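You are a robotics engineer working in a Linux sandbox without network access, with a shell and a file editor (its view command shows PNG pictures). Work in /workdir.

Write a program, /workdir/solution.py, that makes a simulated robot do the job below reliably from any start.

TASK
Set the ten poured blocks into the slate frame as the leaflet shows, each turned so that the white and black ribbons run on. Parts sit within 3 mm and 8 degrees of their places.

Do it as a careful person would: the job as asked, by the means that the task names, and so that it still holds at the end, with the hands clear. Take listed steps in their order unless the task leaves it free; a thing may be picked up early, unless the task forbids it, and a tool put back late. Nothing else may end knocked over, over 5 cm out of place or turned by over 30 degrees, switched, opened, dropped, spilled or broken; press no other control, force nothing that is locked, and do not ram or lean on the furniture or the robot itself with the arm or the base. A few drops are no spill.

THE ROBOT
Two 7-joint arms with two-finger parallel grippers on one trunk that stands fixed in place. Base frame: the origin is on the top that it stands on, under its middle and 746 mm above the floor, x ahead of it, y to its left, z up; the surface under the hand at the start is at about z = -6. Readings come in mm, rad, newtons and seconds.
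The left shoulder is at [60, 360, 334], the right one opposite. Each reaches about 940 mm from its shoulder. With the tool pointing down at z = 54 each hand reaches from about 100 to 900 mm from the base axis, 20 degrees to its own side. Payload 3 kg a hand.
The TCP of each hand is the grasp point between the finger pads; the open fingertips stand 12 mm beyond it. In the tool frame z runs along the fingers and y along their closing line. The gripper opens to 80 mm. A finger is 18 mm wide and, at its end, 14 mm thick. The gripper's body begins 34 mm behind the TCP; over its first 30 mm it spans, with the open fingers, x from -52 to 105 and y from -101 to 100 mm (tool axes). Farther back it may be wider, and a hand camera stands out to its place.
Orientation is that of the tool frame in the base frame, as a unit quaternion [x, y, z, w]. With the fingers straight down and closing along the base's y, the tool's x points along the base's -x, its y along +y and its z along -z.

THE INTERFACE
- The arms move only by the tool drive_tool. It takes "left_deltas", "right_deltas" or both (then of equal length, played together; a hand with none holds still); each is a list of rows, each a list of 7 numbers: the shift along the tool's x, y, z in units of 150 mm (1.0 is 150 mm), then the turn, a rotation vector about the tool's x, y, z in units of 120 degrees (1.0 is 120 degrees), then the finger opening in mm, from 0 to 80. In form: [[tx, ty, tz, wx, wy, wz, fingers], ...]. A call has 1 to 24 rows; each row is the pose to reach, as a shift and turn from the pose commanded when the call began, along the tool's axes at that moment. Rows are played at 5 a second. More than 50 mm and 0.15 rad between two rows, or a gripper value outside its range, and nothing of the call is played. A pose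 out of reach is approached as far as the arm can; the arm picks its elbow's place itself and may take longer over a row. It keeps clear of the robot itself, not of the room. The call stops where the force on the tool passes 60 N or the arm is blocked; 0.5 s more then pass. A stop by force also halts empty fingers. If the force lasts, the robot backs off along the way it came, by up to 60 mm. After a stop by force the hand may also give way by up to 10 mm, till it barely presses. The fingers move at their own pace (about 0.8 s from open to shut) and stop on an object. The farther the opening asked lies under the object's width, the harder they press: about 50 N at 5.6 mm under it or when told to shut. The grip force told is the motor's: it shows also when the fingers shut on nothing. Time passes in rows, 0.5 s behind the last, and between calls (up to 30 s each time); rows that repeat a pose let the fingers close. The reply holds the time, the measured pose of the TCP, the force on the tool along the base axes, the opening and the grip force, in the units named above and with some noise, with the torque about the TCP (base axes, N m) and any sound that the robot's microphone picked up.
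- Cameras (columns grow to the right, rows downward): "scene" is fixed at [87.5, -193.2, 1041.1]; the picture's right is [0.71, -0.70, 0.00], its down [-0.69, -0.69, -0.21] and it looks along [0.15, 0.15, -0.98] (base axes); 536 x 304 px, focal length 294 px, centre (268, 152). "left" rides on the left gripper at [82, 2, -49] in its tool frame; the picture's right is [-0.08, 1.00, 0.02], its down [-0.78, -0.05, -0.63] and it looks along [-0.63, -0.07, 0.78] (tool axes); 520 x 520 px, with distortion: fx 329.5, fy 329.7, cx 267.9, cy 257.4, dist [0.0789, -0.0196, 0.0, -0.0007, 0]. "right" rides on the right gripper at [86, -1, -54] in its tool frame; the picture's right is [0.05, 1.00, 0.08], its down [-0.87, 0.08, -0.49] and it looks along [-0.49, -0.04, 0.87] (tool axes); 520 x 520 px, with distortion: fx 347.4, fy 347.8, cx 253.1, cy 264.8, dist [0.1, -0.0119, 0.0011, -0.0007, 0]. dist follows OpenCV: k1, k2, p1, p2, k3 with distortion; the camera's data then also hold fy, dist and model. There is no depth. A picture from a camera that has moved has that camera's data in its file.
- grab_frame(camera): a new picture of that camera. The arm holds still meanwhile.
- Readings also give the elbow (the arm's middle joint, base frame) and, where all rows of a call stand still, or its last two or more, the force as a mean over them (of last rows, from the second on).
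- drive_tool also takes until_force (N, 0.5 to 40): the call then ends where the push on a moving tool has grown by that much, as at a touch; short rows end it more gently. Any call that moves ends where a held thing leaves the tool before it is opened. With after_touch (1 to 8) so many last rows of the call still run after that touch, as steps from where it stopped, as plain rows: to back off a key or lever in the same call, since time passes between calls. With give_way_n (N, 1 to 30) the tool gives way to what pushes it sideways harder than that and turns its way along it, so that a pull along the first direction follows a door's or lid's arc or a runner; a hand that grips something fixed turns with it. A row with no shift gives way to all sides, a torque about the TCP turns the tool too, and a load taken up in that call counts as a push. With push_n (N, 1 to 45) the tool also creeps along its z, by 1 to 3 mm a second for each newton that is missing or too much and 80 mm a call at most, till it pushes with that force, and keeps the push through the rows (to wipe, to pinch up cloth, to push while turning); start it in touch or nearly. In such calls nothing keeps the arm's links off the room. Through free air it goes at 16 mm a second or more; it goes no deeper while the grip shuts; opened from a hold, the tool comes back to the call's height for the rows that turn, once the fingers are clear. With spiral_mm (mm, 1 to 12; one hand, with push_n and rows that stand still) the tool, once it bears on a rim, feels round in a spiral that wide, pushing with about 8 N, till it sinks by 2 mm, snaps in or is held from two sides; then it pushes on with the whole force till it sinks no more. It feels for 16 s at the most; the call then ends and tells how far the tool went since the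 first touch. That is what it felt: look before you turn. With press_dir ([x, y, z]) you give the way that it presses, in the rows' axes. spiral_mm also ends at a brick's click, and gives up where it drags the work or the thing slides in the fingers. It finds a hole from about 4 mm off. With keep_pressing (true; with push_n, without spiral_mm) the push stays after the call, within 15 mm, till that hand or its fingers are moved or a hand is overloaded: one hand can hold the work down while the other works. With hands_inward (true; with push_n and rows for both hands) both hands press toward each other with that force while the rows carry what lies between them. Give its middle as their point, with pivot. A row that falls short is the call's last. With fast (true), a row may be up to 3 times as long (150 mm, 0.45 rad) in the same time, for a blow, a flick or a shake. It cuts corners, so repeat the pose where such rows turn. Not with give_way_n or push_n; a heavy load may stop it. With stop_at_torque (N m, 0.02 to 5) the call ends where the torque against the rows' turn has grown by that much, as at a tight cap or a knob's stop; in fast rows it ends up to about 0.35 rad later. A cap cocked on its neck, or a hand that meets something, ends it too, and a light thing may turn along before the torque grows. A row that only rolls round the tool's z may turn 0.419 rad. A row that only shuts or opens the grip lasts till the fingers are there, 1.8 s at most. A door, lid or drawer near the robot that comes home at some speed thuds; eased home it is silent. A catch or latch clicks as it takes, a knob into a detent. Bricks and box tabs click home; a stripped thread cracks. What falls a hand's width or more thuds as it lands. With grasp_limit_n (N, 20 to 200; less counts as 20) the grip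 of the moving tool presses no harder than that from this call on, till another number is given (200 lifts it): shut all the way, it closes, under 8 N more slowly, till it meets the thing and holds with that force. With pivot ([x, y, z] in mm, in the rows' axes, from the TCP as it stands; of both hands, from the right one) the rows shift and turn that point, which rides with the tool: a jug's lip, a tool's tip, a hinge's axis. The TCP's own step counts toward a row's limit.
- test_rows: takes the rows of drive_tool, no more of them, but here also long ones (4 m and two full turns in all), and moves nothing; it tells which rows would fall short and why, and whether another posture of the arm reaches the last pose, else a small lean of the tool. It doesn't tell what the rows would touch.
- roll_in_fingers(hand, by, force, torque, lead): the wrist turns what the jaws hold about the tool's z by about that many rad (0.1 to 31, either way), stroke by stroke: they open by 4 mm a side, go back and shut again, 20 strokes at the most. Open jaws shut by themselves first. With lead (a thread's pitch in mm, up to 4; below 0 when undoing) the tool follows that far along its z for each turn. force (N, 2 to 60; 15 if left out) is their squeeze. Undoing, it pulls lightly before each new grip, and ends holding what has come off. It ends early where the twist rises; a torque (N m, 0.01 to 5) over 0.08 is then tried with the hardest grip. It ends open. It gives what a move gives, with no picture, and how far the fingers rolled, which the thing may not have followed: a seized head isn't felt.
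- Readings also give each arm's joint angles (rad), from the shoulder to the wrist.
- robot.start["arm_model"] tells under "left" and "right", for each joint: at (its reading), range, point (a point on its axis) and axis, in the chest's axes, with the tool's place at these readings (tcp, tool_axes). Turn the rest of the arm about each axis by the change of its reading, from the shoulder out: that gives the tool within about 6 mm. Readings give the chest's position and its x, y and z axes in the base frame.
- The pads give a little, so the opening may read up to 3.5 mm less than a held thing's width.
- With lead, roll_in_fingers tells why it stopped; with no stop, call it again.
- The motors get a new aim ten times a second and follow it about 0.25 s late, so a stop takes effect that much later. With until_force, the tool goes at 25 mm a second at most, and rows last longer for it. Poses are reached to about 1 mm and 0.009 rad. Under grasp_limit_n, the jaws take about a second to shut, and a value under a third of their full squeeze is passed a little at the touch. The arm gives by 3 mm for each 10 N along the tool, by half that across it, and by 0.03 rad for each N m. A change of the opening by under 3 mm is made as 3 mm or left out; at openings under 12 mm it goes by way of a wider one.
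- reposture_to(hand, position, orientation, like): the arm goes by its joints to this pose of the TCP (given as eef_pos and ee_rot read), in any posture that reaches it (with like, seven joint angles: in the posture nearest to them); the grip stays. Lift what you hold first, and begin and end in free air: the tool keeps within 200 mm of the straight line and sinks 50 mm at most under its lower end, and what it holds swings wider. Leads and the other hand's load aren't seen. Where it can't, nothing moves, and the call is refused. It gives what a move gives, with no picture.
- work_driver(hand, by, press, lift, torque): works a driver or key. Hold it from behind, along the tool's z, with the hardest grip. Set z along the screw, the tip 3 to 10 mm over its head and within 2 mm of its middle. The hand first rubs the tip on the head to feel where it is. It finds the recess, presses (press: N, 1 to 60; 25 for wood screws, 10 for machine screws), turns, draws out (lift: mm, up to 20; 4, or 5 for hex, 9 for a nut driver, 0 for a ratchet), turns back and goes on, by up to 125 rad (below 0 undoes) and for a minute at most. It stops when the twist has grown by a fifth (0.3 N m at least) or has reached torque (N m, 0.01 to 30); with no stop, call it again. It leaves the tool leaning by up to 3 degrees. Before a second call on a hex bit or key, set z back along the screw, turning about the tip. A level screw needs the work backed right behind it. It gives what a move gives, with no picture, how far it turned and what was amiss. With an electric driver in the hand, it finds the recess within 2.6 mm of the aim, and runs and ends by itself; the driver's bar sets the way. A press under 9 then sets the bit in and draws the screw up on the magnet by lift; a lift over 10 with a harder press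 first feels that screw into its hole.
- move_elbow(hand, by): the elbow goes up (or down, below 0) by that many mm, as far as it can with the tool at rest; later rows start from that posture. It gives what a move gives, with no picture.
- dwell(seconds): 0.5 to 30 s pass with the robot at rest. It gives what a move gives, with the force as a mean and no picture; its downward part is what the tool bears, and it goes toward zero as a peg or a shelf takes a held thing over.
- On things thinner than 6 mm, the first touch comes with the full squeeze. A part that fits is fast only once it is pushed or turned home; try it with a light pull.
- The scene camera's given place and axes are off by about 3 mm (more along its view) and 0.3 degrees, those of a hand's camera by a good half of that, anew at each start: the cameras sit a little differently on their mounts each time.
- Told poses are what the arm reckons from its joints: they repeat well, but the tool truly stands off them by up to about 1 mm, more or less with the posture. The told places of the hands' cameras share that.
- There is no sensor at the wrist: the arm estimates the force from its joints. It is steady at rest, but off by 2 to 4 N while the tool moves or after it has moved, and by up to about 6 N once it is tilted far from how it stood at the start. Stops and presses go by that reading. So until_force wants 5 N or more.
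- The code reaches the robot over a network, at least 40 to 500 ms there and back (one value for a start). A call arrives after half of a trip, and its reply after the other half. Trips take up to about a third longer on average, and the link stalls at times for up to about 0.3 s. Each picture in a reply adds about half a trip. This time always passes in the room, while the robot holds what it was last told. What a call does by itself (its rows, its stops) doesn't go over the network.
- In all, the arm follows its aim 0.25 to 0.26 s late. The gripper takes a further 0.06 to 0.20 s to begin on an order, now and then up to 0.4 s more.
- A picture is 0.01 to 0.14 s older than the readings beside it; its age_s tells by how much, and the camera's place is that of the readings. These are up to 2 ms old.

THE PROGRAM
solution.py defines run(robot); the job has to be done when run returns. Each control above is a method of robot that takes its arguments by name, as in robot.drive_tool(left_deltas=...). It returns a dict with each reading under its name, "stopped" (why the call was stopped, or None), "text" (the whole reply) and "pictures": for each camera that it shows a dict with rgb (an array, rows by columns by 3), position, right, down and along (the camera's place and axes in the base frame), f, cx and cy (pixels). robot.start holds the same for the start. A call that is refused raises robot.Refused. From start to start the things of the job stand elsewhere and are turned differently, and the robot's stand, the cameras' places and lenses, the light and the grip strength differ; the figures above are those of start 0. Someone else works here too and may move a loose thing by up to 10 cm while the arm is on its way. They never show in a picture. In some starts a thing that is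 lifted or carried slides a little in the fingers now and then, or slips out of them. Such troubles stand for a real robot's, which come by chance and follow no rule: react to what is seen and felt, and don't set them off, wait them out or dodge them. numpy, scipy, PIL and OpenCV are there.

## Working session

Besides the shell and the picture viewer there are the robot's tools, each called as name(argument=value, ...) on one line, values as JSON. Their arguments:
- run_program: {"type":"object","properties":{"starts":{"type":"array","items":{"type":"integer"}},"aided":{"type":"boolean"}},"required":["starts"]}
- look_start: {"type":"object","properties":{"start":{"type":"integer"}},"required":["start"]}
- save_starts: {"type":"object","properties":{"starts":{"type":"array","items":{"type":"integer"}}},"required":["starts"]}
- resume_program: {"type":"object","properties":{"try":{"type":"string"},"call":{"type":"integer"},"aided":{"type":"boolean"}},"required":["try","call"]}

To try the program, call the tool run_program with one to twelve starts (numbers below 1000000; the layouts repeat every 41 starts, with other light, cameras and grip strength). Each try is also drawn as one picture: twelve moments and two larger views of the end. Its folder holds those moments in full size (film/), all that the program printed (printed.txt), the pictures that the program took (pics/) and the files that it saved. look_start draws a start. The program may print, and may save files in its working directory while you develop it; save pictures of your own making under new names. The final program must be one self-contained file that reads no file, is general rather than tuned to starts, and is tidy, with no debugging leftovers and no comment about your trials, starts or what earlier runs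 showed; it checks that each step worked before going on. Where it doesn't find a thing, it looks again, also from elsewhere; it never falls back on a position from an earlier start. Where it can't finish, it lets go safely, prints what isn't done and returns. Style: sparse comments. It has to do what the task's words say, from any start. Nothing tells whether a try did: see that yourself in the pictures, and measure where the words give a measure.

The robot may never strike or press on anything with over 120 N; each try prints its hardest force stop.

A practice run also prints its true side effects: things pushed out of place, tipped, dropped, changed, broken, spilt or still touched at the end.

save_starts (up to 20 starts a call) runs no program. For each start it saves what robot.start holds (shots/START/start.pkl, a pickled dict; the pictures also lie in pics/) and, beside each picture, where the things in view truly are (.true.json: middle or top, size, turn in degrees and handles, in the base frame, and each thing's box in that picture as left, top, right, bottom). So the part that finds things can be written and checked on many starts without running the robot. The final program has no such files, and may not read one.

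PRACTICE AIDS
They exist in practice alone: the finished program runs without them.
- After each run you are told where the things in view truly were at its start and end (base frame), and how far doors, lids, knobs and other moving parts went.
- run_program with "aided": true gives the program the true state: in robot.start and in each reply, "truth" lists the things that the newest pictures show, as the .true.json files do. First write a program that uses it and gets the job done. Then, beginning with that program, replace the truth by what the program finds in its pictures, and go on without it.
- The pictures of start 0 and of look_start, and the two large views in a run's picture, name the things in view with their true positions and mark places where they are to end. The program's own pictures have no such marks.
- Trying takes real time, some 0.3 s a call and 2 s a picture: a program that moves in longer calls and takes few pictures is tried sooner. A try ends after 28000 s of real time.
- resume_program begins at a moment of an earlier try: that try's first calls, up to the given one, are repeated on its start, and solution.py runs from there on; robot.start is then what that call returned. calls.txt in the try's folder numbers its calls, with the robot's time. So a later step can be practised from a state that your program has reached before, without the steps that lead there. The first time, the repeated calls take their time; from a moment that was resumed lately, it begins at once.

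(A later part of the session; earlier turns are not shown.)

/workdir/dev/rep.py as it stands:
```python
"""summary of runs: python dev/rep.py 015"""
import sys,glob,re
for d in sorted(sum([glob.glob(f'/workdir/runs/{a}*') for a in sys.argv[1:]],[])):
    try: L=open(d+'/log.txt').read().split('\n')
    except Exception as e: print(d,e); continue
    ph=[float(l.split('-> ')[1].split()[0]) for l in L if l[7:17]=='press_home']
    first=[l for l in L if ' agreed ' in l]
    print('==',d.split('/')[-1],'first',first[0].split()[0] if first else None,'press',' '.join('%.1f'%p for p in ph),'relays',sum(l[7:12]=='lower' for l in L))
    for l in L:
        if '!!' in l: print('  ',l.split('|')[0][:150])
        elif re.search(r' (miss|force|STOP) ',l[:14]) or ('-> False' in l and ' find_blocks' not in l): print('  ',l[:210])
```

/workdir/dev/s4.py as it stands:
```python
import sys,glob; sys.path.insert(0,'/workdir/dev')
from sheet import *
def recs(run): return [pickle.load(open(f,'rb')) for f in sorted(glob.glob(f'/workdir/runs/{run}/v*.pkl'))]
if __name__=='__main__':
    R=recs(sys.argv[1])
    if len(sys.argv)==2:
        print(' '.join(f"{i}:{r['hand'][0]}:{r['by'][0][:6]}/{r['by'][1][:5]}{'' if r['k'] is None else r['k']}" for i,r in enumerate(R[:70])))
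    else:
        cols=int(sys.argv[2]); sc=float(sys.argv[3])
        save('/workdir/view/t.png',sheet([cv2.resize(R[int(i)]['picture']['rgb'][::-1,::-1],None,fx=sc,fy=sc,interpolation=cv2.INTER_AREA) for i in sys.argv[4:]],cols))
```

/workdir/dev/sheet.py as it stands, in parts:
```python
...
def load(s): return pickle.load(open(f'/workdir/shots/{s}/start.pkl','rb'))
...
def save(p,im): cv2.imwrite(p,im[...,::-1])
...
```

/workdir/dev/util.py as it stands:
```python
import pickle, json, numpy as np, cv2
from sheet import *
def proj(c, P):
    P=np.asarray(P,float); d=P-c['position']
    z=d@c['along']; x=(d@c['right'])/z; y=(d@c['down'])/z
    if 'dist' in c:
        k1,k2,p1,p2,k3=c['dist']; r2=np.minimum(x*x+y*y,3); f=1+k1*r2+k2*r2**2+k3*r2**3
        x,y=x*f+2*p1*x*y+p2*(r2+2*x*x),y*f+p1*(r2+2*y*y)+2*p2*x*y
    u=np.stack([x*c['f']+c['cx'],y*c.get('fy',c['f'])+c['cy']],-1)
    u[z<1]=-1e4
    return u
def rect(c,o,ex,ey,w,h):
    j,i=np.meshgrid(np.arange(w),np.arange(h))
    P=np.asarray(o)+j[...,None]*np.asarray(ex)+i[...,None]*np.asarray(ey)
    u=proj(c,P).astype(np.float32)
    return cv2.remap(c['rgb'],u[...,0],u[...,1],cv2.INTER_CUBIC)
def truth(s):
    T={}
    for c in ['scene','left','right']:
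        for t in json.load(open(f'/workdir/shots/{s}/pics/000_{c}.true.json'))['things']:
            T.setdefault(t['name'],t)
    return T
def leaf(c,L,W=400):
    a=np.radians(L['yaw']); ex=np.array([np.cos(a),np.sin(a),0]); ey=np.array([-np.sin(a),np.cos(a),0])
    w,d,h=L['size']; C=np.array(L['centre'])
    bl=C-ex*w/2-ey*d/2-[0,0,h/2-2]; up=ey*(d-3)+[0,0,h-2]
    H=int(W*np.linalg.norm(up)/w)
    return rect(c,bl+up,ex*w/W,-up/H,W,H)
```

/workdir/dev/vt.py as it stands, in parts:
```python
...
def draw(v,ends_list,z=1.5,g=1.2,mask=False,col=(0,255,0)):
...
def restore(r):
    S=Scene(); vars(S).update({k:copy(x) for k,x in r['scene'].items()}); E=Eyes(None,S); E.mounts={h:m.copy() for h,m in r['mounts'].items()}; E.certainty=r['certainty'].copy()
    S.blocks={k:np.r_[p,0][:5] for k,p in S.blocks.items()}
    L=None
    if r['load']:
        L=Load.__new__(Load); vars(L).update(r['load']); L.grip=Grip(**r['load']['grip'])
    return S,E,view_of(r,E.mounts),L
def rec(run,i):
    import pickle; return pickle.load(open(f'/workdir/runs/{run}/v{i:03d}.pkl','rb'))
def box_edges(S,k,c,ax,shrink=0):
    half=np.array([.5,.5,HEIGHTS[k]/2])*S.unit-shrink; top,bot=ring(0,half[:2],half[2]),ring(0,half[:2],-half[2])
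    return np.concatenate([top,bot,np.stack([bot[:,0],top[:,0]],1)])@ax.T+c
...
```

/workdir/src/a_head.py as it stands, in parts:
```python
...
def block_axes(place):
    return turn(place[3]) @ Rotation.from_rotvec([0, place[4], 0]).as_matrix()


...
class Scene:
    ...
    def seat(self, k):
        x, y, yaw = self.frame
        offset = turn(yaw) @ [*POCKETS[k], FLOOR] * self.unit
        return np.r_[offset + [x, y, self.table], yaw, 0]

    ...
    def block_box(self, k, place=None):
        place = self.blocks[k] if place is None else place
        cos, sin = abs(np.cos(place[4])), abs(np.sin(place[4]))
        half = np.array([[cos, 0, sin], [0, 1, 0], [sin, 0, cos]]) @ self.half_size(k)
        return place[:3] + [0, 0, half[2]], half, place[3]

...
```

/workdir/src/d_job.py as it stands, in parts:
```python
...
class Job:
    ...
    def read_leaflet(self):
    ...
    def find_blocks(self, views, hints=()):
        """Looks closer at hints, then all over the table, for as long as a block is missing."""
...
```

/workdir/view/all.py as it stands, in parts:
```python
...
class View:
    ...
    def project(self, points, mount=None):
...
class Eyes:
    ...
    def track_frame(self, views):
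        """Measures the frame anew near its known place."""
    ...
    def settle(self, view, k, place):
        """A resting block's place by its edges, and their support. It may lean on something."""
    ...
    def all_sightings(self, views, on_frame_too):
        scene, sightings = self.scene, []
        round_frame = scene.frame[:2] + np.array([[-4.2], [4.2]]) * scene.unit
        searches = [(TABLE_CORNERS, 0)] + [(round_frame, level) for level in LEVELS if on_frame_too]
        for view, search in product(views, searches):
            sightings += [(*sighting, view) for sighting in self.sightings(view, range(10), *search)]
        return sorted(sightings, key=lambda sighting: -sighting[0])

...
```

run_program(starts=[34,10,38,6], aided=true)

```text
start 34: the program ran to its end; ended at 531 s after 304 calls; force stops 0; side effects: none; picture: runs/021_start34/film.png
truly, at the start (base frame, mm): slate frame middle [278.0, 330.0, 5.0], turned -178.0 degrees; low purple block middle [481.0, 110.0, 4.0], turned 54.0 degrees; tall purple block middle [419.0, 497.0, 12.0], turned 157.0 degrees; tall blue block middle [454.0, 600.0, 12.0], turned -175.0 degrees; low blue block middle [255.0, 472.0, 4.0], turned 24.0 degrees; low green block middle [263.0, 590.0, 4.0], turned 113.0 degrees; tall green block middle [168.0, -115.0, 12.0], turned 11.0 degrees; tall yellow block middle [104.0, 102.0, 12.0], turned -84.0 degrees; low yellow block middle [400.0, 61.0, 4.0], turned 177.0 degrees; low red block middle [151.0, 555.0, 4.0], turned 39.0 degrees; tall red block middle [365.0, 183.0, 12.0], turned -136.0 degrees; leaflet middle [632.0, 343.0, 118.0], turned -88.0 degrees
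truly, at the end (base frame, mm): slate frame middle [314.0, 328.0, 5.0], turned -177.0 degrees; low purple block middle [423.0, 300.0, 15.0], turned -177.0 degrees; tall purple block middle [421.0, 353.0, 23.0], turned -178.0 degrees; tall blue block middle [370.0, 297.0, 23.0], turned -177.0 degrees; low blue block middle [367.0, 350.0, 15.0], turned -177.0 degrees; low green block middle [316.0, 293.0, 15.0], turned -177.0 degrees; tall green block middle [312.0, 347.0, 23.0], turned -177.0 degrees; tall yellow block middle [261.0, 292.0, 23.0], turned -178.0 degrees; low yellow block middle [259.0, 344.0, 15.0], turned -177.0 degrees; low red block middle [208.0, 288.0, 15.0], turned -177.0 degrees; tall red block middle [205.0, 343.0, 23.0], turned -178.0 degrees
Setback: the right hand fell short: stopped in row 1 (right hand): the held thing left the tool; the commanded pose is now the measured one
All ten blocks sit in the frame as the leaflet shows.
t 531 cpu 28 pics 51

start 10: the program crashed; ended at 200 s after 133 calls; force stops 0; side effects: pic low red is still touched; picture: runs/021_start10/film.png
truly, at the start (base frame, mm): slate frame middle [339.0, 66.0, 5.0], turned -87.0 degrees; low purple block middle [444.0, -146.0, 4.0], turned 101.0 degrees; tall purple block middle [448.0, 301.0, 12.0], turned 90.0 degrees; tall blue block middle [311.0, 455.0, 12.0], turned -99.0 degrees; low blue block middle [468.0, 140.0, 4.0], turned 48.0 degrees; low green block middle [135.0, 255.0, 4.0], turned 168.0 degrees; tall green block middle [202.0, -25.0, 12.0], turned -31.0 degrees; tall yellow block middle [190.0, 86.0, 12.0], turned 127.0 degrees; low yellow block middle [234.0, -292.0, 4.0], turned 72.0 degrees; low red block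 middle [353.0, 334.0, 4.0], turned 16.0 degrees; tall red block middle [228.0, -161.0, 12.0], turned 1.0 degrees; leaflet middle [624.0, 79.0, 134.0], turned -87.0 degrees
truly, at the end (base frame, mm): slate frame middle [339.0, 66.0, 5.0], turned -87.0 degrees; low purple block middle [444.0, -146.0, 4.0], turned 101.0 degrees; tall purple block middle [448.0, 301.0, 12.0], turned 90.0 degrees; tall blue block middle [311.0, 455.0, 12.0], turned -99.0 degrees; low blue block middle [468.0, 140.0, 4.0], turned 48.0 degrees; low green block middle [135.0, 255.0, 4.0], turned 168.0 degrees; tall green block middle [202.0, -25.0, 12.0], turned -31.0 degrees; tall yellow block middle [190.0, 86.0, 12.0], turned 127.0 degrees; low yellow block middle [234.0, -292.0, 4.0], turned 72.0 degrees; low red block middle [382.0, -49.0, 68.0], turned -88.0 degrees; tall red block middle [228.0, -161.0, 12.0], turned 1.0 degrees; leaflet middle [624.0, 79.0, 134.0], turned -87.0 degrees
Setback: the right hand fell short: stopped in row 5 (right hand): the held thing left the tool; the commanded pose is now the measured one
Setback: the left hand fell short: stopped in row 5 (left hand): the held thing left the tool; the commanded pose is now the measured one
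Setback: block 8 does not go in
t 200 cpu 23 pics 30
Traceback (most recent call last):
  File "solution.py", line 1848, in run
    try: J.run()
         ~~~~~^^
  File "solution.py", line 1743, in run
    self.recover()
    ~~~~~~~~~~~~^^
  File "solution.py", line 1779, in g
    try: r = f(self, *a, **kw)
             ~^^^^^^^^^^^^^^^^
  File "solution.py", line 1715, in recover
    lost = self.free_hands()
  File "solution.py", line 1779, in g
    try: r = f(self, *a, **kw)
             ~^^^^^^^^^^^^^^^^
  File "solution.py", line 1704, in free_hands
    self.put_back()
    ~~~~~~~~~~~~~^^
  File "solution.py", line 1779, in g
    try: r = f(self, *a, **kw)
             ~^^^^^^^^^^^^^^^^
  File "solution.py", line 1686, in put_back
    for place in [load.source] * (load.source[2] < scene.table + 5) + places:
                 ~~~~~~~~~~~~~~^~~~~~~~~~~~~~~~~~~~~~~~~~~~~~~~~~~~
TypeError: can't multiply sequence by non-int of type 'numpy.bool'

start 38: the program ran to its end; ended at 421 s after 298 calls; force stops 0; side effects: none; picture: runs/021_start38/film.png
truly, at the start (base frame, mm): slate frame middle [334.0, -45.0, 9.0], turned -82.0 degrees; low purple block middle [213.0, -150.0, 8.0], turned 117.0 degrees; tall purple block middle [108.0, 3.0, 16.0], turned 130.0 degrees; tall blue block middle [380.0, -432.0, 16.0], turned 45.0 degrees; low blue block middle [345.0, 203.0, 8.0], turned -43.0 degrees; low green block middle [254.0, 223.0, 8.0], turned -79.0 degrees; tall green block middle [206.0, 318.0, 16.0], turned 79.0 degrees; tall yellow block middle [204.0, -29.0, 16.0], turned -8.0 degrees; low yellow block middle [227.0, -272.0, 8.0], turned 123.0 degrees; low red block middle [399.0, 343.0, 8.0], turned 19.0 degrees; tall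 red block middle [158.0, 78.0, 16.0], turned -7.0 degrees; leaflet middle [598.0, -9.0, 138.0], turned -86.0 degrees
truly, at the end (base frame, mm): slate frame middle [334.0, -45.0, 9.0], turned -82.0 degrees; low purple block middle [352.0, 63.0, 19.0], turned -82.0 degrees; tall purple block middle [300.0, 56.0, 26.0], turned -82.0 degrees; tall blue block middle [359.0, 11.0, 26.0], turned -82.0 degrees; low blue block middle [308.0, 3.0, 19.0], turned -82.0 degrees; low green block middle [368.0, -41.0, 19.0], turned -82.0 degrees; tall green block middle [315.0, -48.0, 26.0], turned -82.0 degrees; tall yellow block middle [374.0, -93.0, 26.0], turned -82.0 degrees; low yellow block middle [322.0, -101.0, 19.0], turned -82.0 degrees; low red block middle [382.0, -144.0, 19.0], turned -81.0 degrees; tall red block middle [331.0, -153.0, 26.0], turned -82.0 degrees
Setback: none of the blocks [8] can be found and reached
Setback: none of the blocks [8] can be found and reached
Setback: none of the blocks [8] can be found and reached
Setback: none of the blocks [8] can be found and reached
Setback: none of the blocks [8] can be found and reached
Setback: none of the blocks [8] can be found and reached
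Setback: none of the blocks [8] can be found and reached
Setback: none of the blocks [8] can be found and reached
Setback: none of the blocks [8] can be found and reached
Setback: none of the blocks [8] can be found and reached
Setback: none of the blocks [8] can be found and reached
Setback: none of the blocks [8] can be found and reached
Setback: none of the blocks [8] can be found and reached
Setback: none of the blocks [8] can be found and reached
Setback: none of the blocks [8] can be found and reached
Not done: these blocks are not set: low red
t 409 cpu 32 pics 75

start 6: the program ran to its end; ended at 514 s after 319 calls; force stops 0; side effects: none; picture: runs/021_start6/film.png
truly, at the start (base frame, mm): slate frame middle [350.0, 167.0, 8.0], turned -128.0 degrees; low purple block middle [304.0, 494.0, 7.0], turned -14.0 degrees; tall purple block middle [150.0, 229.0, 15.0], turned 100.0 degrees; tall blue block middle [235.0, 324.0, 15.0], turned 84.0 degrees; low blue block middle [105.0, -32.0, 7.0], turned -170.0 degrees; low green block middle [578.0, 390.0, 7.0], turned -100.0 degrees; tall green block middle [261.0, -17.0, 15.0], turned 5.0 degrees; tall yellow block middle [658.0, 332.0, 15.0], turned 158.0 degrees; low yellow block middle [555.0, 212.0, 7.0], turned 16.0 degrees; low red block middle [268.0, -151.0, 7.0], turned 32.0 degrees; tall red block middle [0.0, 150.0, 15.0], turned 152.0 degrees; leaflet middle [594.0, 1.0, 136.0], turned -127.0 degrees
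truly, at the end (base frame, mm): slate frame middle [350.0, 167.0, 8.0], turned -128.0 degrees; low purple block middle [445.0, 234.0, 19.0], turned -127.0 degrees; tall purple block middle [401.0, 269.0, 27.0], turned -128.0 degrees; tall blue block middle [411.0, 190.0, 27.0], turned -128.0 degrees; low blue block middle [367.0, 225.0, 19.0], turned -128.0 degrees; low green block middle [377.0, 146.0, 19.0], turned -127.0 degrees; tall green block middle [333.0, 180.0, 27.0], turned -127.0 degrees; tall yellow block middle [343.0, 102.0, 27.0], turned -128.0 degrees; low yellow block middle [300.0, 135.0, 19.0], turned -127.0 degrees; low red block middle [310.0, 57.0, 19.0], turned -128.0 degrees; tall red block middle [265.0, 91.0, 27.0], turned -127.0 degrees
All ten blocks sit in the frame as the leaflet shows.
t 514 cpu 42 pics 56
```

```bash
cd /workdir; python dev/rep.py 021 | cut -c1-200 | head -70; echo; cut -c1-330 runs/021_start10/log.txt | tail -62
```

```text
== 021_start10 first 67.3 press 6.9 6.8 6.5 6.9 5.9 relays 0
     73.4 miss right drive move [351.97 332.73  76.23   0.31   0.  ] [ 4.23 -1.33 -1.73 -0.3   0.13] [ 0.79  1.07  0.57  1.22 -0.58  1.02  1.12] [-1.1, -0.7, 0.5]
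     74.6 miss right drive move [351.97 332.73  76.23   0.31   0.  ] [ 4.33 -1.33 -1.73 -0.3   0.13] [ 0.79  1.07  0.57  1.22 -0.58  1.02  1.12] [-1.1, -0.8, 0.5]
     88.1 STOP 56 drive_tool drive<drive<move<carry stopped in row 5 (right hand): the held thing left the tool; the commanded pose is now the measured one []
     89.6 force right move carry stopped in row 5 (right hand): the held thing left the tool; the commanded pose is now the measured one [371.2   95.8   75.8    3.07   0.  ] [-0.1, 0.4, -0.9] [-0.08  
     89.6 !! work the right hand fell short: stopped in row 5 (right hand): the held thing left the tool; the commanded pose is now the measured one 
    123.2 STOP 75 drive_tool drive<drive<move<pick stopped in row 5 (left hand): the held thing left the tool; the commanded pose is now the measured one []
    125.0 force left move pick stopped in row 5 (left hand): the held thing left the tool; the commanded pose is now the measured one [386.8  124.3   97.6   -0.09   0.35] [1.9, 0.1, 0.3] [0.39 0.19 0.
    125.0 !! pick the left hand fell short: stopped in row 5 (left hand): the held thing left the tool; the commanded pose is now the measured one 
    144.6 pick [8 T(30 right [2, 0, 0, False] 64 False)] -> False  
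    152.8 miss right drive move [375.99 127.3   76.6    0.05   0.  ] [-4.59  0.3  -0.1   0.17  0.47] [ 0.41  0.6   0.58  2.07 -0.55  0.63  1.32] [-0.4, -0.2, 1.3]
    154.0 miss right drive move [375.99 127.3   76.6    0.05   0.  ] [-4.19  0.3  -0.2   0.28  0.35] [ 0.41  0.6   0.58  2.08 -0.55  0.62  1.32] [-0.6, -0.5, 1.0]
    197.6 !! work block 8 does not go in 
== 021_start34 first 48.4 press 0.7 1.1 10.9 0.6 2.6 2.2 1.1 -0.0 1.1 1.1 0.5 relays 2
     64.1 STOP 39 drive_tool drive<drive<move<carry stopped in row 1 (right hand): the held thing left the tool; the commanded pose is now the measured one []
     65.1 force right move carry stopped in row 1 (right hand): the held thing left the tool; the commanded pose is now the measured one [395.8   66.5   72.6    3.09  -0.  ] [-2.0, -3.1, -0.5] [ 0.5  
     65.1 !! work the right hand fell short: stopped in row 1 (right hand): the held thing left the tool; the commanded pose is now the measured one 
    104.7 miss right drive move [263.8  344.3   87.2   -3.09  -0.32] [ 3.7  -1.7  -1.4  -0.06  0.33] [ 1.05  0.98  0.26  1.21  0.08  1.1  -2.03] [-1.9, -1.8, 3.0]
    287.3 miss right drive move [ 342.28 -463.01  521.87   -6.63    0.45] [ 3.92  1.41  3.43  0.26 -0.02] [-0.73 -0.48  0.29  1.99  0.07  2.06 -0.14] [-0.6, -0.8, 4.0]
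    288.6 miss right drive move [ 342.28 -463.01  521.87   -6.63    0.45] [4.02 1.71 3.23 0.4  0.08] [-0.73 -0.48  0.29  2.    0.07  2.06 -0.14] [-0.6, -0.8, 4.0]
== 021_start38 first 48.6 press 2.2 2.8 2.2 2.1 0.7 0.7 1.1 0.9 0.3 -0.0 relays 1
    273.1 miss right drive move [206.8  317.53  88.05   2.95  -0.15] [ 2.2   2.37  4.75 -0.04  0.14] [ 0.81  0.88  0.63  1.58 -0.44  0.85 -1.4 ] [-0.7, 0.3, 0.0]
    274.1 miss right drive move [206.8  317.53  88.05   2.95  -0.15] [ 2.3   2.27  4.85 -0.18  0.12] [ 0.81  0.88  0.63  1.58 -0.44  0.85 -1.4 ] [-1.0, 0.1, 0.2]
    408.9 !! work none of the blocks [8] can be found and reached 
    408.9 !! work none of the blocks [8] can be found and reached 
    408.9 !! work none of the blocks [8] can be found and reached 
    408.9 !! work none of the blocks [8] can be found and reached 
    408.9 !! work none of the blocks [8] can be found and reached 
    408.9 !! work none of the blocks [8] can be found and reached 
    408.9 !! work none of the blocks [8] can be found and reached 
    408.9 !! work none of the blocks [8] can be found and reached 
    408.9 !! work none of the blocks [8] can be found and reached 
    408.9 !! work none of the blocks [8] can be found and reached 
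    408.9 !! work none of the blocks [8] can be found and reached 
    408.9 !! work none of the blocks [8] can be found and reached 
    408.9 !! work none of the blocks [8] can be found and reached 
    408.9 !! work none of the blocks [8] can be found and reached 
    408.9 !! work none of the blocks [8] can be found and reached 
== 021_start6 first 59.7 press 6.7 1.6 1.4 1.4 1.4 0.6 7.2 7.3 0.7 0.8 1.3 1.0 1.4 relays 3
    167.3 pick [3 T(71 left [2, 0.15, 0, False] 62 False)] -> False  
    266.0 miss left drive move [ 261.41 -121.08   78.68   -0.65    0.3 ] [-3.31  2.18 -2.18 -0.19  0.64] [ 0.75  0.5   0.39  2.11 -0.07  0.84  0.52] [-1.5, 0.1, -0.8]
    267.3 miss left drive move [ 261.41 -121.08   78.68   -0.65    0.3 ] [-3.11  2.18 -1.78 -0.27  0.35] [ 0.75  0.5   0.39  2.12 -0.07  0.84  0.52] [-1.4, 0.3, -0.9]
    478.3 miss right drive move [149.83 227.07  89.5    1.76  -0.15] [-4.93  0.33  1.5   0.22  0.08] [ 0.94  0.53  0.45  2.14 -0.39  0.41 -0.09] [-0.4, -0.6, -1.8]
    479.6 miss right drive move [149.83 227.07  89.5    1.76  -0.15] [-4.43  0.43  1.8   0.05 -0.16] [ 0.94  0.53  0.45  2.14 -0.39  0.4  -0.09] [-0.5, -0.3, -1.7]

  55.4 find_blocks [[] False] ->  S[] [0.94 0.93 0.89 0.96 0.94 0.96 0.92 0.   0.93 0.91] missing [7]
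  55.4 lumps [[]] -> [] S[] 
  55.4 find_blocks [[] False] ->  S[] [0.94 0.93 0.89 0.96 0.94 0.96 0.92 0.   0.93 0.91] missing [7]
  55.4 lumps [[]] -> [] S[] 
  55.4 search_at [[752.   -68.    18.97]] -> []  
  64.7 find_blocks [[v13]] ->  S[0.75 0.75 0.74 0.74 0.75 0.75 0.71 0.72] [0.96 0.93 0.89 0.96 0.94 0.96 0.92 0.92 0.93 0.91] missing []
  67.3 agreed  -> T(56 right [0, 0, 0, False] 64 False)  
  73.4 miss right drive move [351.97 332.73  76.23   0.31   0.  ] [ 4.23 -1.33 -1.73 -0.3   0.13] [ 0.79  1.07  0.57  1.22 -0.58  1.02  1.12] [-1.1, -0.7, 0.5]
  74.6 miss right drive move [351.97 332.73  76.23   0.31   0.  ] [ 4.33 -1.33 -1.73 -0.3   0.13] [ 0.79  1.07  0.57  1.22 -0.58  1.02  1.12] [-1.1, -0.8, 0.5]
  75.8 find_blocks [[v14] False] ->  S[0.71 0.69] [0.96 0.93 0.89 0.96 0.94 0.96 0.92 0.92 0.93 0.91] missing []
  75.8 locate_block [v14 8] -> True S[0.71 0.69] [354.6  334.38  -6.27   0.28   0.  ]err[ 1.6   0.38 -0.53 -0.21] tilt0
  83.5 pick [8 T(56 right [0, 0, 0, False] 64 False)] -> True  
  88.1 STOP 56 drive_tool drive<drive<move<carry stopped in row 5 (right hand): the held thing left the tool; the commanded pose is now the measured one []
  89.6 force right move carry stopped in row 5 (right hand): the held thing left the tool; the commanded pose is now the measured one [371.2   95.8   75.8    3.07   0.  ] [-0.1, 0.4, -0.9] [-0.08  0.86  1.04  2.12 -1.07  0.84 -1.41]
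  89.6 !! work the right hand fell short: stopped in row 5 (right hand): the held thing left the tool; the commanded pose is now the measured one | t: 89.6 ; left_eef_pos: [342.3, 257.4, 522.2] ; left_ee_rot: [0.137, 0.966, 0.046, -0.214] ; left_contact_force: [1.5, -0.3, 0.5] ; left_moment: [-0.05, 0.08, 0.01] ; left_opening: 8
  90.7 free_hands [] -> [[371.2   95.8   75.9    3.07   0.  ] [354.6  334.38  -6.27   0.28   0.  ]]  
 103.5 track_frame [[v15 v16]] -> True S[0.84 0.84] [338.5   66.21 272.75  -5.52  49.84] err[-0.5   0.21 -0.27]
 103.5 find_blocks [[v15 v16]] ->  S[0.79 0.78 0.80 0.80 0.68 0.68 0.73 0.72] [0.96 0.93 0.89 0.96 0.94 0.96 0.92 0.92 0.93 0.91] missing [8]
 103.5 lumps [[v15 v16]] -> [[732.   332.    19.48] [748.   -68.    19.48] [860.   340.    19.48]] S[] 
 108.0 find_blocks [[v17] True] ->  S[0.50 0.52 0.72 0.64 0.56 0.58 0.73 0.79] [0.96 0.93 0.89 0.97 0.94 0.96 0.92 0.92 0.87 0.91] missing []
 108.0 search_at [[371.78 117.63  -5.52   2.97   0.  ]] -> []  
 108.0 recover [] -> None  
 111.4 agreed  -> T(53 left [2, np.float64(0.3499999999999999), np.float64(12.033670802391715), True, array([-9.97,  0.  ,  6.74]), np.float64(0.2008668696342339)] 64 False)  
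 118.3 locate_block [v18 8] -> True S[0.69 0.69] [376.22 125.5    9.74   3.05   0.2 ]err[-0.78  1.5   1.26  1.68] tilt12
 123.2 STOP 75 drive_tool drive<drive<move<pick stopped in row 5 (left hand): the held thing left the tool; the commanded pose is now the measured one []
 125.0 force left move pick stopped in row 5 (left hand): the held thing left the tool; the commanded pose is now the measured one [386.8  124.3   97.6   -0.09   0.35] [1.9, 0.1, 0.3] [0.39 0.19 0.18 2.5  0.18 0.78 0.34]
 125.0 !! pick the left hand fell short: stopped in row 5 (left hand): the held thing left the tool; the commanded pose is now the measured one | t: 125.0 ; left_eef_pos: [386.8, 124.3, 97.6] ; left_ee_rot: [0.043, 0.984, 0.007, -0.174] ; left_contact_force: [1.9, 0.1, 0.3] ; left_moment: [-0.08, 0.1, 0.01] ; left_opening: 17.2 
 126.1 free_hands [] -> [[386.5  124.2   97.6   -0.09   0.35] [376.22 125.5    9.74   3.05   0.2 ]]  
 128.7 track_frame [[v19 v20]] -> True S[0.82 0.82] [338.28  66.29 272.79  -5.66  49.84] err[-0.72  0.29 -0.23]
 128.7 find_blocks [[v19 v20]] ->  S[0.80 0.80 0.70 0.69 0.70 0.70 0.79 0.79] [0.96 0.93 0.91 0.97 0.94 0.96 0.92 0.92 0.87 0.91] missing [8]
 128.7 lumps [[v19 v20]] -> [[748.   -68.    19.34] [188.    92.    19.34] [ 220.   -296.     19.34]] S[] 
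 133.3 find_blocks [[v21] True] ->  S[0.72 0.69] [0.96 0.93 0.91 0.97 0.94 0.96 0.92 0.92 0.87 0.91] missing [8]
 133.3 lumps [[v21]] -> [] S[] 
 136.4 find_blocks [[v22] True] ->  S[0.64 0.67 0.65 0.65 0.63 0.64 0.85 0.82] [0.96 0.93 0.91 0.97 0.94 0.96 0.92 0.92 0.82 0.91] missing []
 136.4 search_at [[371.78 120.95  -5.66   3.14   0.  ]] -> []  
 136.4 recover [] -> None  
 139.8 agreed  -> T(30 right [2, 0, 0, False] 64 False)  
 144.6 find_blocks [[v23] True] ->  S[0.66 0.66 0.41 0.46 0.59 0.53 0.55 0.55] [0.96 0.93 0.91 0.97 0.94 0.96 0.92 0.92 0.92 0.91] missing []
 144.6 locate_block [v23 8] -> True S[0.66 0.66 0.41 0.46 0.59 0.53 0.55 0.55] [375.99 127.3   11.15  -3.1    0.  ]err[ 0.99  0.3   0.89 -0.42] tilt10
 144.6 pick [8 T(30 right [2, 0, 0, False] 64 False)] -> False  
 148.0 agreed  -> T(30 right [2, 0, 0, False] 64 False)  
 152.8 miss right drive move [375.99 127.3   76.6    0.05   0.  ] [-4.59  0.3  -0.1   0.17  0.47] [ 0.41  0.6   0.58  2.07 -0.55  0.63  1.32] [-0.4, -0.2, 1.3]
 154.0 miss right drive move [375.99 127.3   76.6    0.05   0.  ] [-4.19  0.3  -0.2   0.28  0.35] [ 0.41  0.6   0.58  2.08 -0.55  0.62  1.32] [-0.6, -0.5, 1.0]
 154.9 find_blocks [[v24] True] ->  S[0.43 0.40 0.72 0.70 0.52 0.52 0.53 0.59] [0.96 0.93 0.91 0.97 0.94 0.96 0.92 0.92 0.92 0.91] missing []
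 154.9 locate_block [v24 8] -> True S[0.43 0.40 0.72 0.70 0.52 0.52 0.53 0.59] [376.21 127.52   5.62  -3.08   0.18]err[ 1.21  0.52 -0.29  0.41] tilt10
 162.2 pick [8 T(30 right [2, 0, 0, False] 64 False)] -> True  
 165.7 locate_load [v25 L(8 [0.35 0.44 8.84] [  0.4  -10.65   0.5 ])] -> True S[0.65 0.64 0.64 0.65] err[-0.2   0.28 -0.25  0.38] tilt11
 165.7 track_frame [[v25]] -> True S[0.78 0.78] [338.94  67.01 272.78  -5.98  49.84] err[-0.06  1.01 -0.24]
 171.0 press_home [right [381.46 -46.21  24.11   1.63   0.15]] -> 6.89  [-0.46  0.41  6.89 -0.01 -0.  ][0.7, -1.0, 0.3]
 172.3 locate_load [v26 L(8 [0.53 0.68 8.58] [  0.11 -11.34   0.23])] -> True S[0.69 0.69 0.69 0.68] err[-0.67  0.93 -0.3   0.72] tilt2
 172.3 track_frame [[v26]] -> True S[0.80 0.80] [338.82  67.31 272.69  -6.21  49.84] err[-0.18  1.31 -0.33]
 177.6 press_home [right [381.35 -44.93  23.59   1.62   0.15]] -> 6.81  [ 0.45 -0.37  6.81  0.    0.  ][-1.2, -1.8, 0.8]
 178.9 locate_load [v27 L(8 [0.36 0.71 8.66] [ -0.02 -11.25   0.11])] -> True S[0.70 0.70 0.70 0.70] err[-0.18  0.09  0.2   0.77] tilt2
 178.9 track_frame [[v27]] -> True S[0.80 0.80] [338.5   67.59 272.84  -6.45  49.84] err[-0.5   1.59 -0.18]
 183.8 press_home [right [381.46 -46.49  23.46   1.62   0.15]] -> 6.54  [ 0.14 -0.31  6.54 -0.   -0.01][0.1, 0.1, 0.0]
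 185.1 locate_load [v28 L(8 [-0.07  1.05  8.2 ] [ -0.15 -11.3    0.07])] -> True S[0.69 0.69 0.69 0.69] err[-0.97  0.38  0.18 -0.14] tilt2
 185.1 track_frame [[v28]] -> True S[0.81 0.81] [338.49  67.56 272.83  -6.25  49.84] err[-0.51  1.56 -0.19]
 190.0 press_home [right [380.84 -46.16  23.27   1.62   0.15]] -> 6.93  [-0.34 -0.14  6.93  0.    0.  ][-0.4, 0.8, -1.2]
 191.3 locate_load [v29 L(8 [0.18 0.77 8.74] [ -0.1  -11.3    0.05])] -> True S[0.70 0.69 0.70 0.70] err[-0.92  0.85  0.09 -0.08] tilt2
 191.3 track_frame [[v29]] -> True S[0.81 0.81] [338.48  67.44 272.78  -6.34  49.84] err[-0.52  1.44 -0.24]
 196.2 press_home [right [382.24 -45.92  23.68   1.62   0.15]] -> 5.92  [-0.54 -0.18  5.92 -0.    0.  ][-1.2, -0.3, -0.5]
 197.6 !! work block 8 does not go in | t: 197.6 ; left_eef_pos: [342.0, 257.0, 522.0] ; left_ee_rot: [0.137, 0.966, 0.044, -0.212] ; left_contact_force: [-0.8, -0.2, 0.7] ; left_moment: [0.0, -0.14, -0.13] ; left_opening: 80.0 ; left_finger_force: 0.1 ; left_joint angles: [0.321, -0.48, 0.021, 2.019, 0.007, 2.04, 0.056] ; left_
```

```bash
cd /workdir; grep -n "" runs/021_start38/log.txt | cut -c1-260 | sed -n 8,40p; grep -n "forget\|missing \[[0-9]" runs/021_start38/log.txt | cut -c1-200 | head -8
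```

```text
8:  54.4 locate_block [v13 8] -> True S[0.64 0.65] [400.03 343.32  -1.54   0.33   0.  ]err[ 1.03  0.32 -0.78  0.04] tilt0
9:  61.7 pick [8 T(56 right [0, 0, 0, False] 59 False)] -> True  
10:  70.1 locate_load [v14 L(8 [ 0.22  0.31 11.25] [ 0.38 -0.24 -0.06])] -> True S[0.64 0.68 0.64 0.68] err[ 1.11 -1.14 -1.15 -0.23] tilt0
11:  70.1 track_frame [[v14]] -> True S[0.80 0.80] [335.36 -46.18 278.11  -1.34  44.82] err[ 1.36 -1.18  0.09]
12:  74.8 press_home [right [ 382.45 -145.88   29.16   -1.43    0.  ]] -> 2.24  [ 0.15  0.08  2.24  0.   -0.01][1.0, 0.3, 0.5]
13:  77.2 find_blocks [[v15] True] ->  S[0.68 0.68 0.65 0.64 0.67 0.67] [0.94 0.96 0.91 0.95 0.89 0.97 0.95 0.88 0.9  0.92] missing []
14:  77.2 locate_block [v15 8] -> True S[0.68 0.68 0.65 0.64 0.67 0.67] [ 383.09 -147.56    9.32   -1.4     0.  ]err[ 1.09 -3.56 -0.92  0.61] tilt0
15:  77.2 track_frame [[v15]] -> True S[0.82 0.82] [335.02 -46.45 278.06  -1.54  44.82] err[ 1.02 -1.45  0.04]
16:  77.2 confirm [8 right] -> None  
17:  92.2 agreed  -> T(53 left [1, 0, 0, False] 59 False)  
18:  96.6 find_blocks [[v16] False] ->  S[0.61 0.61] [0.94 0.96 0.91 0.95 0.89 0.97 0.95 0.88 0.9  0.92] missing []
19:  96.6 locate_block [v16 7] -> True S[0.61 0.61] [ 226.24 -273.1    -1.31    2.14    0.  ]err[-0.76 -1.1  -0.54 -0.63] tilt0
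20: 102.9 pick [7 T(53 left [1, 0, 0, False] 59 False)] -> True  
21: 107.8 locate_load [v17 L(7 [ 0.72  0.46 11.77] [ 0.47 -0.64 -0.55])] -> True S[0.66 0.66 0.67 0.66] err[0.9  0.68 0.54 0.34] tilt0
22: 107.8 track_frame [[v17]] -> True S[0.76 0.76] [334.93 -44.57 278.24  -0.25  44.82] err[0.93 0.43 0.22]
23: 112.3 press_home [left [323.91 -99.7   30.76   0.13   0.01]] -> 2.84  [ 0.49 -0.4   2.84  0.    0.01][0.6, -2.0, 1.4]
24: 114.6 find_blocks [[v18] True] ->  S[0.76 0.76 0.48 0.40 0.60 0.55] [0.94 0.96 0.91 0.95 0.89 0.97 0.95 0.89 0.9  0.92] missing []
25: 114.6 locate_block [v18 7] -> True S[0.76 0.76 0.48 0.40 0.60 0.55] [ 322.24 -100.04   10.91   -1.43    0.  ]err[ 0.24  0.96  0.67 -0.06] tilt0
26: 114.6 track_frame [[v18]] -> True S[0.79 0.79] [334.72 -44.5  278.23  -0.43  44.82] err[0.72 0.5  0.21]
27: 114.6 confirm [7 left] -> None  
28: 118.1 agreed  -> T(46 right [2, 0, 0, False] 59 False)  
29: 123.8 find_blocks [[v19] False] ->  S[0.72 0.72 0.76 0.76] [0.94 0.96 0.91 0.95 0.9  0.97 0.95 0.89 0.9  0.92] missing []
30: 123.8 locate_block [v19 4] -> True S[0.72 0.72 0.76 0.76] [254.86 223.1   -1.27  -1.39   0.  ]err[ 0.86  0.1  -0.51 -0.59] tilt0
31: 130.6 pick [4 T(46 right [2, 0, 0, False] 59 False)] -> True  
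32: 133.1 locate_load [v20 L(4 [ 0.02  0.29 11.79] [-0.56 -0.61 -0.07])] -> True S[0.62 0.63 0.62 0.64] err[ 0.07  0.52 -0.09 -0.33] tilt0
33: 133.1 track_frame [[v20]] -> True S[0.83 0.83] [334.71 -45.26 278.12  -1.17  44.82] err[ 0.71 -0.26  0.1 ]
34: 137.7 press_home [right [367.54 -40.44  29.87   1.71   0.01]] -> 2.23  [ 0.56  0.24  2.23  0.   -0.  ][-0.1, 0.7, 0.7]
35: 140.1 find_blocks [[v21] True] ->  S[0.53 0.51 0.73 0.73 0.55 0.56 0.77 0.74] [0.94 0.96 0.91 0.95 0.94 0.97 0.95 0.89 0.9  0.92] missing []
36: 140.1 locate_block [v21 4] -> True S[0.53 0.51 0.73 0.73 0.55 0.56 0.77 0.74] [367.61 -40.72   9.83  -1.42   0.  ]err[-0.39  0.28 -0.41  0.36] tilt0
37: 140.1 track_frame [[v21]] -> True S[0.86 0.86] [334.32 -45.09 278.1   -1.15  44.82] err[ 0.32 -0.09  0.08]
38: 140.1 confirm [4 right] -> None  
39: 144.7 agreed  -> T(56 right [1, 0, 0, False] 59 False)  
40: 149.3 find_blocks [[v22] False] ->  S[0.60 0.63] [0.94 0.96 0.91 0.95 0.94 0.97 0.95 0.89 0.9  0.92] missing []
```

```bash
cd /workdir; grep -n "" runs/021_start38/log.txt | cut -c1-230 | grep -A22 "confirm \[1 " | head -30; cat dev/show.py; cat dev/vt.py; cat dev/sub.py
```

```text
125: 387.5 confirm [1 right] -> None  
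126: 404.7 track_frame [[v46]] -> True S[0.98 0.98] [334.48 -44.97 278.16  -1.17  44.82] err[0.48 0.03 0.14]
127: 404.7 find_blocks [[v46] True] ->  S[0.74 0.74 0.82 0.82 0.62 0.64 0.85 0.78] [0.95 0.96 0.95 0.95 0.94 0.97 0.95 0.93 0.92 0.93] missing []
128: 408.9 inspect [] -> None  {0, 1, 2, 3, 4, 5, 6, 7, 9}
129: 408.9 !! work none of the blocks [8] can be found and reached | t: 408.9 ; left_eef_pos: [342.3, 257.1, 521.1] ; left_ee_rot: [0.139, 0.966, 0.045, -0.213] ; left_contact_force: [-0.5, -3.9, -0.4] ; left_moment: [0.37, 0.05, 
130: 408.9 free_hands [] -> []  
131: 408.9 track_frame [[v47 v48]] -> True S[0.90 0.90] [333.13 -45.58 278.09   0.69  44.82] err[-0.87 -0.58  0.07]
132: 408.9 find_blocks [[v47 v48]] ->  S[] [0.95 0.96 0.95 0.95 0.94 0.97 0.95 0.93 0.92 0.93] missing []
133: 408.9 recover [] -> None  
134: 408.9 !! work none of the blocks [8] can be found and reached | t: 408.9 ; left_eef_pos: [342.3, 257.1, 521.1] ; left_ee_rot: [0.139, 0.966, 0.045, -0.213] ; left_contact_force: [-0.5, -3.9, -0.4] ; left_moment: [0.37, 0.05, 
135: 408.9 free_hands [] -> []  
136: 408.9 track_frame [[v49 v50]] -> True S[0.91 0.91] [333.1  -45.68 278.07   1.48  44.82] err[-0.9  -0.68  0.05]
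137: 408.9 find_blocks [[v49 v50]] ->  S[] [0.95 0.96 0.95 0.95 0.94 0.97 0.95 0.93 0.92 0.93] missing []
138: 408.9 recover [] -> None  
139: 408.9 !! work none of the blocks [8] can be found and reached | t: 408.9 ; left_eef_pos: [342.3, 257.1, 521.1] ; left_ee_rot: [0.139, 0.966, 0.045, -0.213] ; left_contact_force: [-0.5, -3.9, -0.4] ; left_moment: [0.37, 0.05, 
140: 408.9 free_hands [] -> []  
141: 408.9 track_frame [[v51 v52]] -> True S[0.91 0.91] [333.08 -45.71 278.06   1.8   44.82] err[-0.92 -0.71  0.04]
142: 408.9 find_blocks [[v51 v52]] ->  S[] [0.95 0.96 0.95 0.95 0.94 0.97 0.95 0.93 0.92 0.93] missing []
143: 408.9 recover [] -> None  
144: 408.9 !! work none of the blocks [8] can be found and reached | t: 408.9 ; left_eef_pos: [342.3, 257.1, 521.1] ; left_ee_rot: [0.139, 0.966, 0.045, -0.213] ; left_contact_force: [-0.5, -3.9, -0.4] ; left_moment: [0.37, 0.05, 
145: 408.9 free_hands [] -> []  
146: 408.9 track_frame [[v53 v54]] -> True S[0.91 0.91] [333.08 -45.74 278.06   1.92  44.82] err[-0.92 -0.74  0.04]
147: 408.9 find_blocks [[v53 v54]] ->  S[] [0.95 0.96 0.95 0.95 0.94 0.97 0.95 0.93 0.92 0.93] missing []
from vt import *
run=sys.argv[1]; cols=int(sys.argv[2]); sc=float(sys.argv[3])
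ims=[]
for i in sys.argv[4:]:
    rn,i=(i.split(':') if ':' in i else (run,i))
    im=rec(rn,int(i))['picture']['rgb'][::-1,::-1]; ims.append(cv2.resize(np.clip(im*1.2,0,255).astype(np.uint8),None,fx=sc,fy=sc,interpolation=cv2.INTER_AREA))
save('/workdir/view/t.png',sheet(ims,cols))
import sys,glob,time; sys.path.insert(0,'/workdir/dev')
from util import load, truth, sheet, save
from s4 import recs
import os
_src=''.join(open('/workdir/src/'+f).read() for f in ('a_head.py','b_motion.py','c1_core.py','c2_eyes.py') if os.path.exists('/workdir/src/'+f))
exec(compile(_src,'all','exec'))
open('/workdir/view/all.py','w').write(_src)
np.set_printoptions(suppress=True,precision=2,linewidth=170)
COL=['purple','blue','green','yellow','red']
def tname(k): return ('low ' if k in STEPS[0] else 'tall ')+COL[k//2]+' block'
def view_of(r,mounts=None): return View(r['picture'],r['hand'],r['state'],np.zeros(6) if mounts is None else mounts[r['hand']])
def draw(v,ends_list,z=1.5,g=1.2,mask=False,col=(0,255,0)):
    im=np.clip(v.rgb*g,0,255).astype(np.uint8)
    if mask: im[v.free==0]=im[v.free==0]//2+np.uint8([100,0,0])
    im=cv2.resize(im,None,fx=z,fy=z,interpolation=cv2.INTER_CUBIC)
    for ends in ends_list:
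        for a,b in ends:
            a,b=a+(b-a)*.2,b+(a-b)*.2
            cv2.line(im,tuple(np.int32(((a+.5)*z-.5)*16)),tuple(np.int32(((b+.5)*z-.5)*16)),col,1,cv2.LINE_AA,4)
    return im[::-1,::-1]
def restore(r):
    S=Scene(); vars(S).update({k:copy(x) for k,x in r['scene'].items()}); E=Eyes(None,S); E.mounts={h:m.copy() for h,m in r['mounts'].items()}; E.certainty=r['certainty'].copy()
    S.blocks={k:np.r_[p,0][:5] for k,p in S.blocks.items()}
    L=None
    if r['load']:
        L=Load.__new__(Load); vars(L).update(r['load']); L.grip=Grip(**r['load']['grip'])
    return S,E,view_of(r,E.mounts),L
def rec(run,i):
    import pickle; return pickle.load(open(f'/workdir/runs/{run}/v{i:03d}.pkl','rb'))
def box_edges(S,k,c,ax,shrink=0):
    half=np.array([.5,.5,HEIGHTS[k]/2])*S.unit-shrink; top,bot=ring(0,half[:2],half[2]),ring(0,half[:2],-half[2])
    return np.concatenate([top,bot,np.stack([bot[:,0],top[:,0]],1)])@ax.T+c
def zoom(v,edges_list,z=4,g=1.6,pad=25):
    P=v.project(np.concatenate(edges_list)).reshape(-1,2); lo=np.clip(P.min(0)-pad,0,520).astype(int); hi=np.clip(P.max(0)+pad,0,520).astype(int)
    im=np.clip(v.rgb*g,0,255).astype(np.uint8)[lo[1]:hi[1],lo[0]:hi[0]]; im=cv2.resize(im,None,fx=z,fy=z,interpolation=cv2.INTER_CUBIC)
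    for e,col in zip(edges_list,((0,255,0),(0,255,255),(255,0,255))):
        for a,b in e:
            for p in v.project(np.linspace(a,b,14)): cv2.circle(im,tuple(np.int32(((p-lo+.5)*z-.5)*16)),20,col,-1,cv2.LINE_AA,4)
    return im[::-1,::-1]
B,D,C,A,K=('/workdir/src/'+n for n in ('b_motion.py','d_job.py','c2_eyes.py','a_head.py','c1_core.py'))
def sub(path, old, new):
    s=open(path).read(); assert s.count(old)==1,(path,old,s.count(old)); open(path,'w').write(s.replace(old,new))
```

View /workdir/runs/021_start38/film.png

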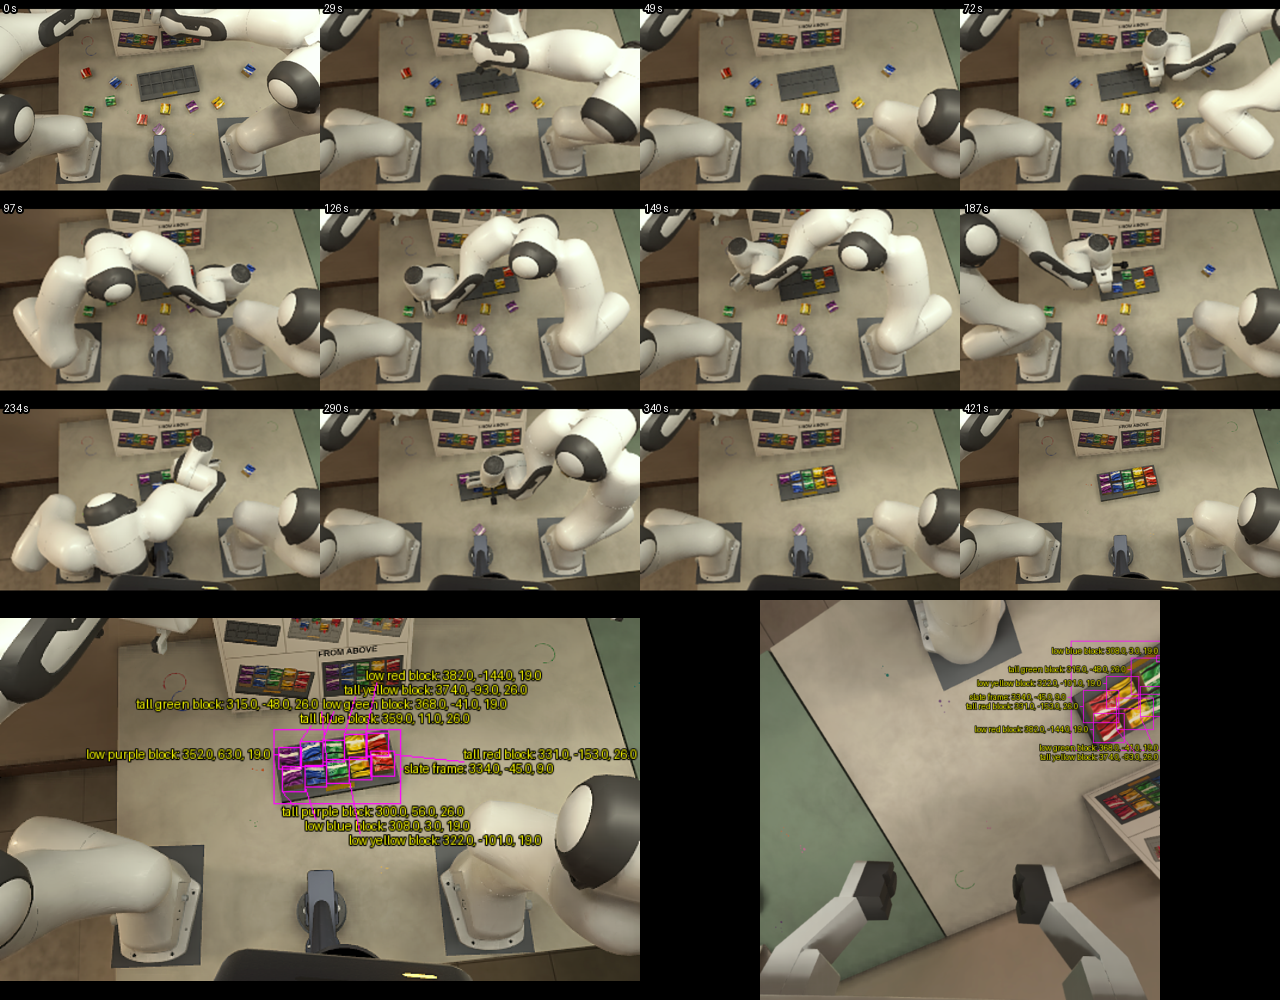

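```bash
cd /workdir/dev; cat > t23.py <<'E'
from vt import *
import pickle
def with_patterns(run,E):
    fs=sorted(glob.glob(f'/workdir/runs/{run}/v*.pkl'))
    for f in fs:
        r=pickle.load(open(f,'rb'))
        if r['by'][1]=='read_leaflet' or 'look_at' in r['by'] and r['scene']['frame'] is not None:
            S2,E2,v,_=restore(r)
            if r['scene']['leaflet'] is not None and np.any(r['mounts']['left']) and E2.read_leaflet(v):
                E.patterns,E.tints=E2.patterns,E2.tints; return
if __name__=='__main__':
    run='021_start38'
    r=rec(run,46); S,E,v,L=restore(r); with_patterns(run,E)
    E.track_frame([v])
    for l,k,p,_ in E.all_sightings([v],True):
        if k==8: print('%.2f'%l,p,E.settle(v,k,p),S.seat(8))
    seen,_=E.find_blocks([v],True)
    for k in sorted(seen): print(k,seen[k]-S.seat(k))
    save('/workdir/view/t.png',draw(v,[v.project(box_edges(S,8,S.block_box(8,seen[8])[0],block_axes(seen[8])))],z=1.6))
E
python t23.py
```

```text
0.92 [ 382.29 -143.59    9.32    4.89    0.  ] (array([ 382.09, -144.42,    9.37,   -1.42,    0.  ]), np.float64(0.691998098572908)) [ 381.92 -144.33    9.32    4.85    0.  ]
0.91 [ 379.3  -140.6    17.03    4.89    0.  ] (array([ 375.99, -142.38,   20.16,   -1.44,    0.  ]), np.float64(0.6747479893951301)) [ 381.92 -144.33    9.32    4.85    0.  ]
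0.89 [ 387.08 -151.77   -1.17    4.89    0.  ] (array([ 387.08, -151.77,   -1.17,   -1.4 ,    0.  ]), 0.0) [ 381.92 -144.33    9.32    4.85    0.  ]
0.85 [ 376.31 -137.61   26.84    4.89    0.  ] (array([ 373.41, -137.66,   25.03,    1.8 ,    0.11]), np.float64(0.843961825526907)) [ 381.92 -144.33    9.32    4.85    0.  ]
0.78 [ 370.34 -128.64   41.55    4.89    0.  ] (array([ 373.31, -127.87,   42.2 ,   -1.45,    0.  ]), np.float64(0.6023586783687724)) [ 381.92 -144.33    9.32    4.85    0.  ]
0.75 [ 336.28 -172.68   -1.17    4.54    0.  ] (array([ 336.28, -172.68,   -1.17,   -1.75,    0.  ]), 0.0) [ 381.92 -144.33    9.32    4.85    0.  ]
0.75 [ 334.48 -164.5     9.32    4.54    0.  ] (array([ 335.93, -162.33,    2.7 ,    6.26,    0.29]), np.float64(0.49859908129519853)) [ 381.92 -144.33    9.32    4.85    0.  ]
0.74 [ 331.49 -161.52   17.03    4.54    0.  ] (array([ 331.07, -163.93,   16.92,   -1.75,    0.  ]), np.float64(0.2677614083000687)) [ 381.92 -144.33    9.32    4.85    0.  ]
0.66 [ 331.49 -152.55   26.84    4.54    0.  ] (array([ 337.16, -148.95,   22.43,    6.23,    0.26]), np.float64(0.516024576213696)) [ 381.92 -144.33    9.32    4.85    0.  ]
0.61 [298.62  56.62  41.55   4.89   0.  ] (array([298.74,  53.17,  41.55,  -1.43,   0.  ]), np.float64(0.6402193590457385)) [ 381.92 -144.33    9.32    4.85    0.  ]
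0 [ 0.74 -0.57  0.26 -6.26  0.  ]
1 [ 0.06 -0.43  1.66 -6.28  0.  ]
2 [-0.27  0.09  0.15 -6.29  0.  ]
3 [ 0.4  -0.4   0.06 -6.29  0.  ]
4 [ 0.68 -0.    0.53 -6.27  0.  ]
5 [-0.13  0.02  0.43 -6.28  0.  ]
6 [-0.41 -0.02 -0.08 -6.29  0.  ]
7 [ 0.23 -0.82  0.16 -6.28  0.  ]
8 [-8.5   6.67 15.71 -3.05  0.11]
9 [ 0.75 -0.09  1.07 -6.28  0.  ]
```

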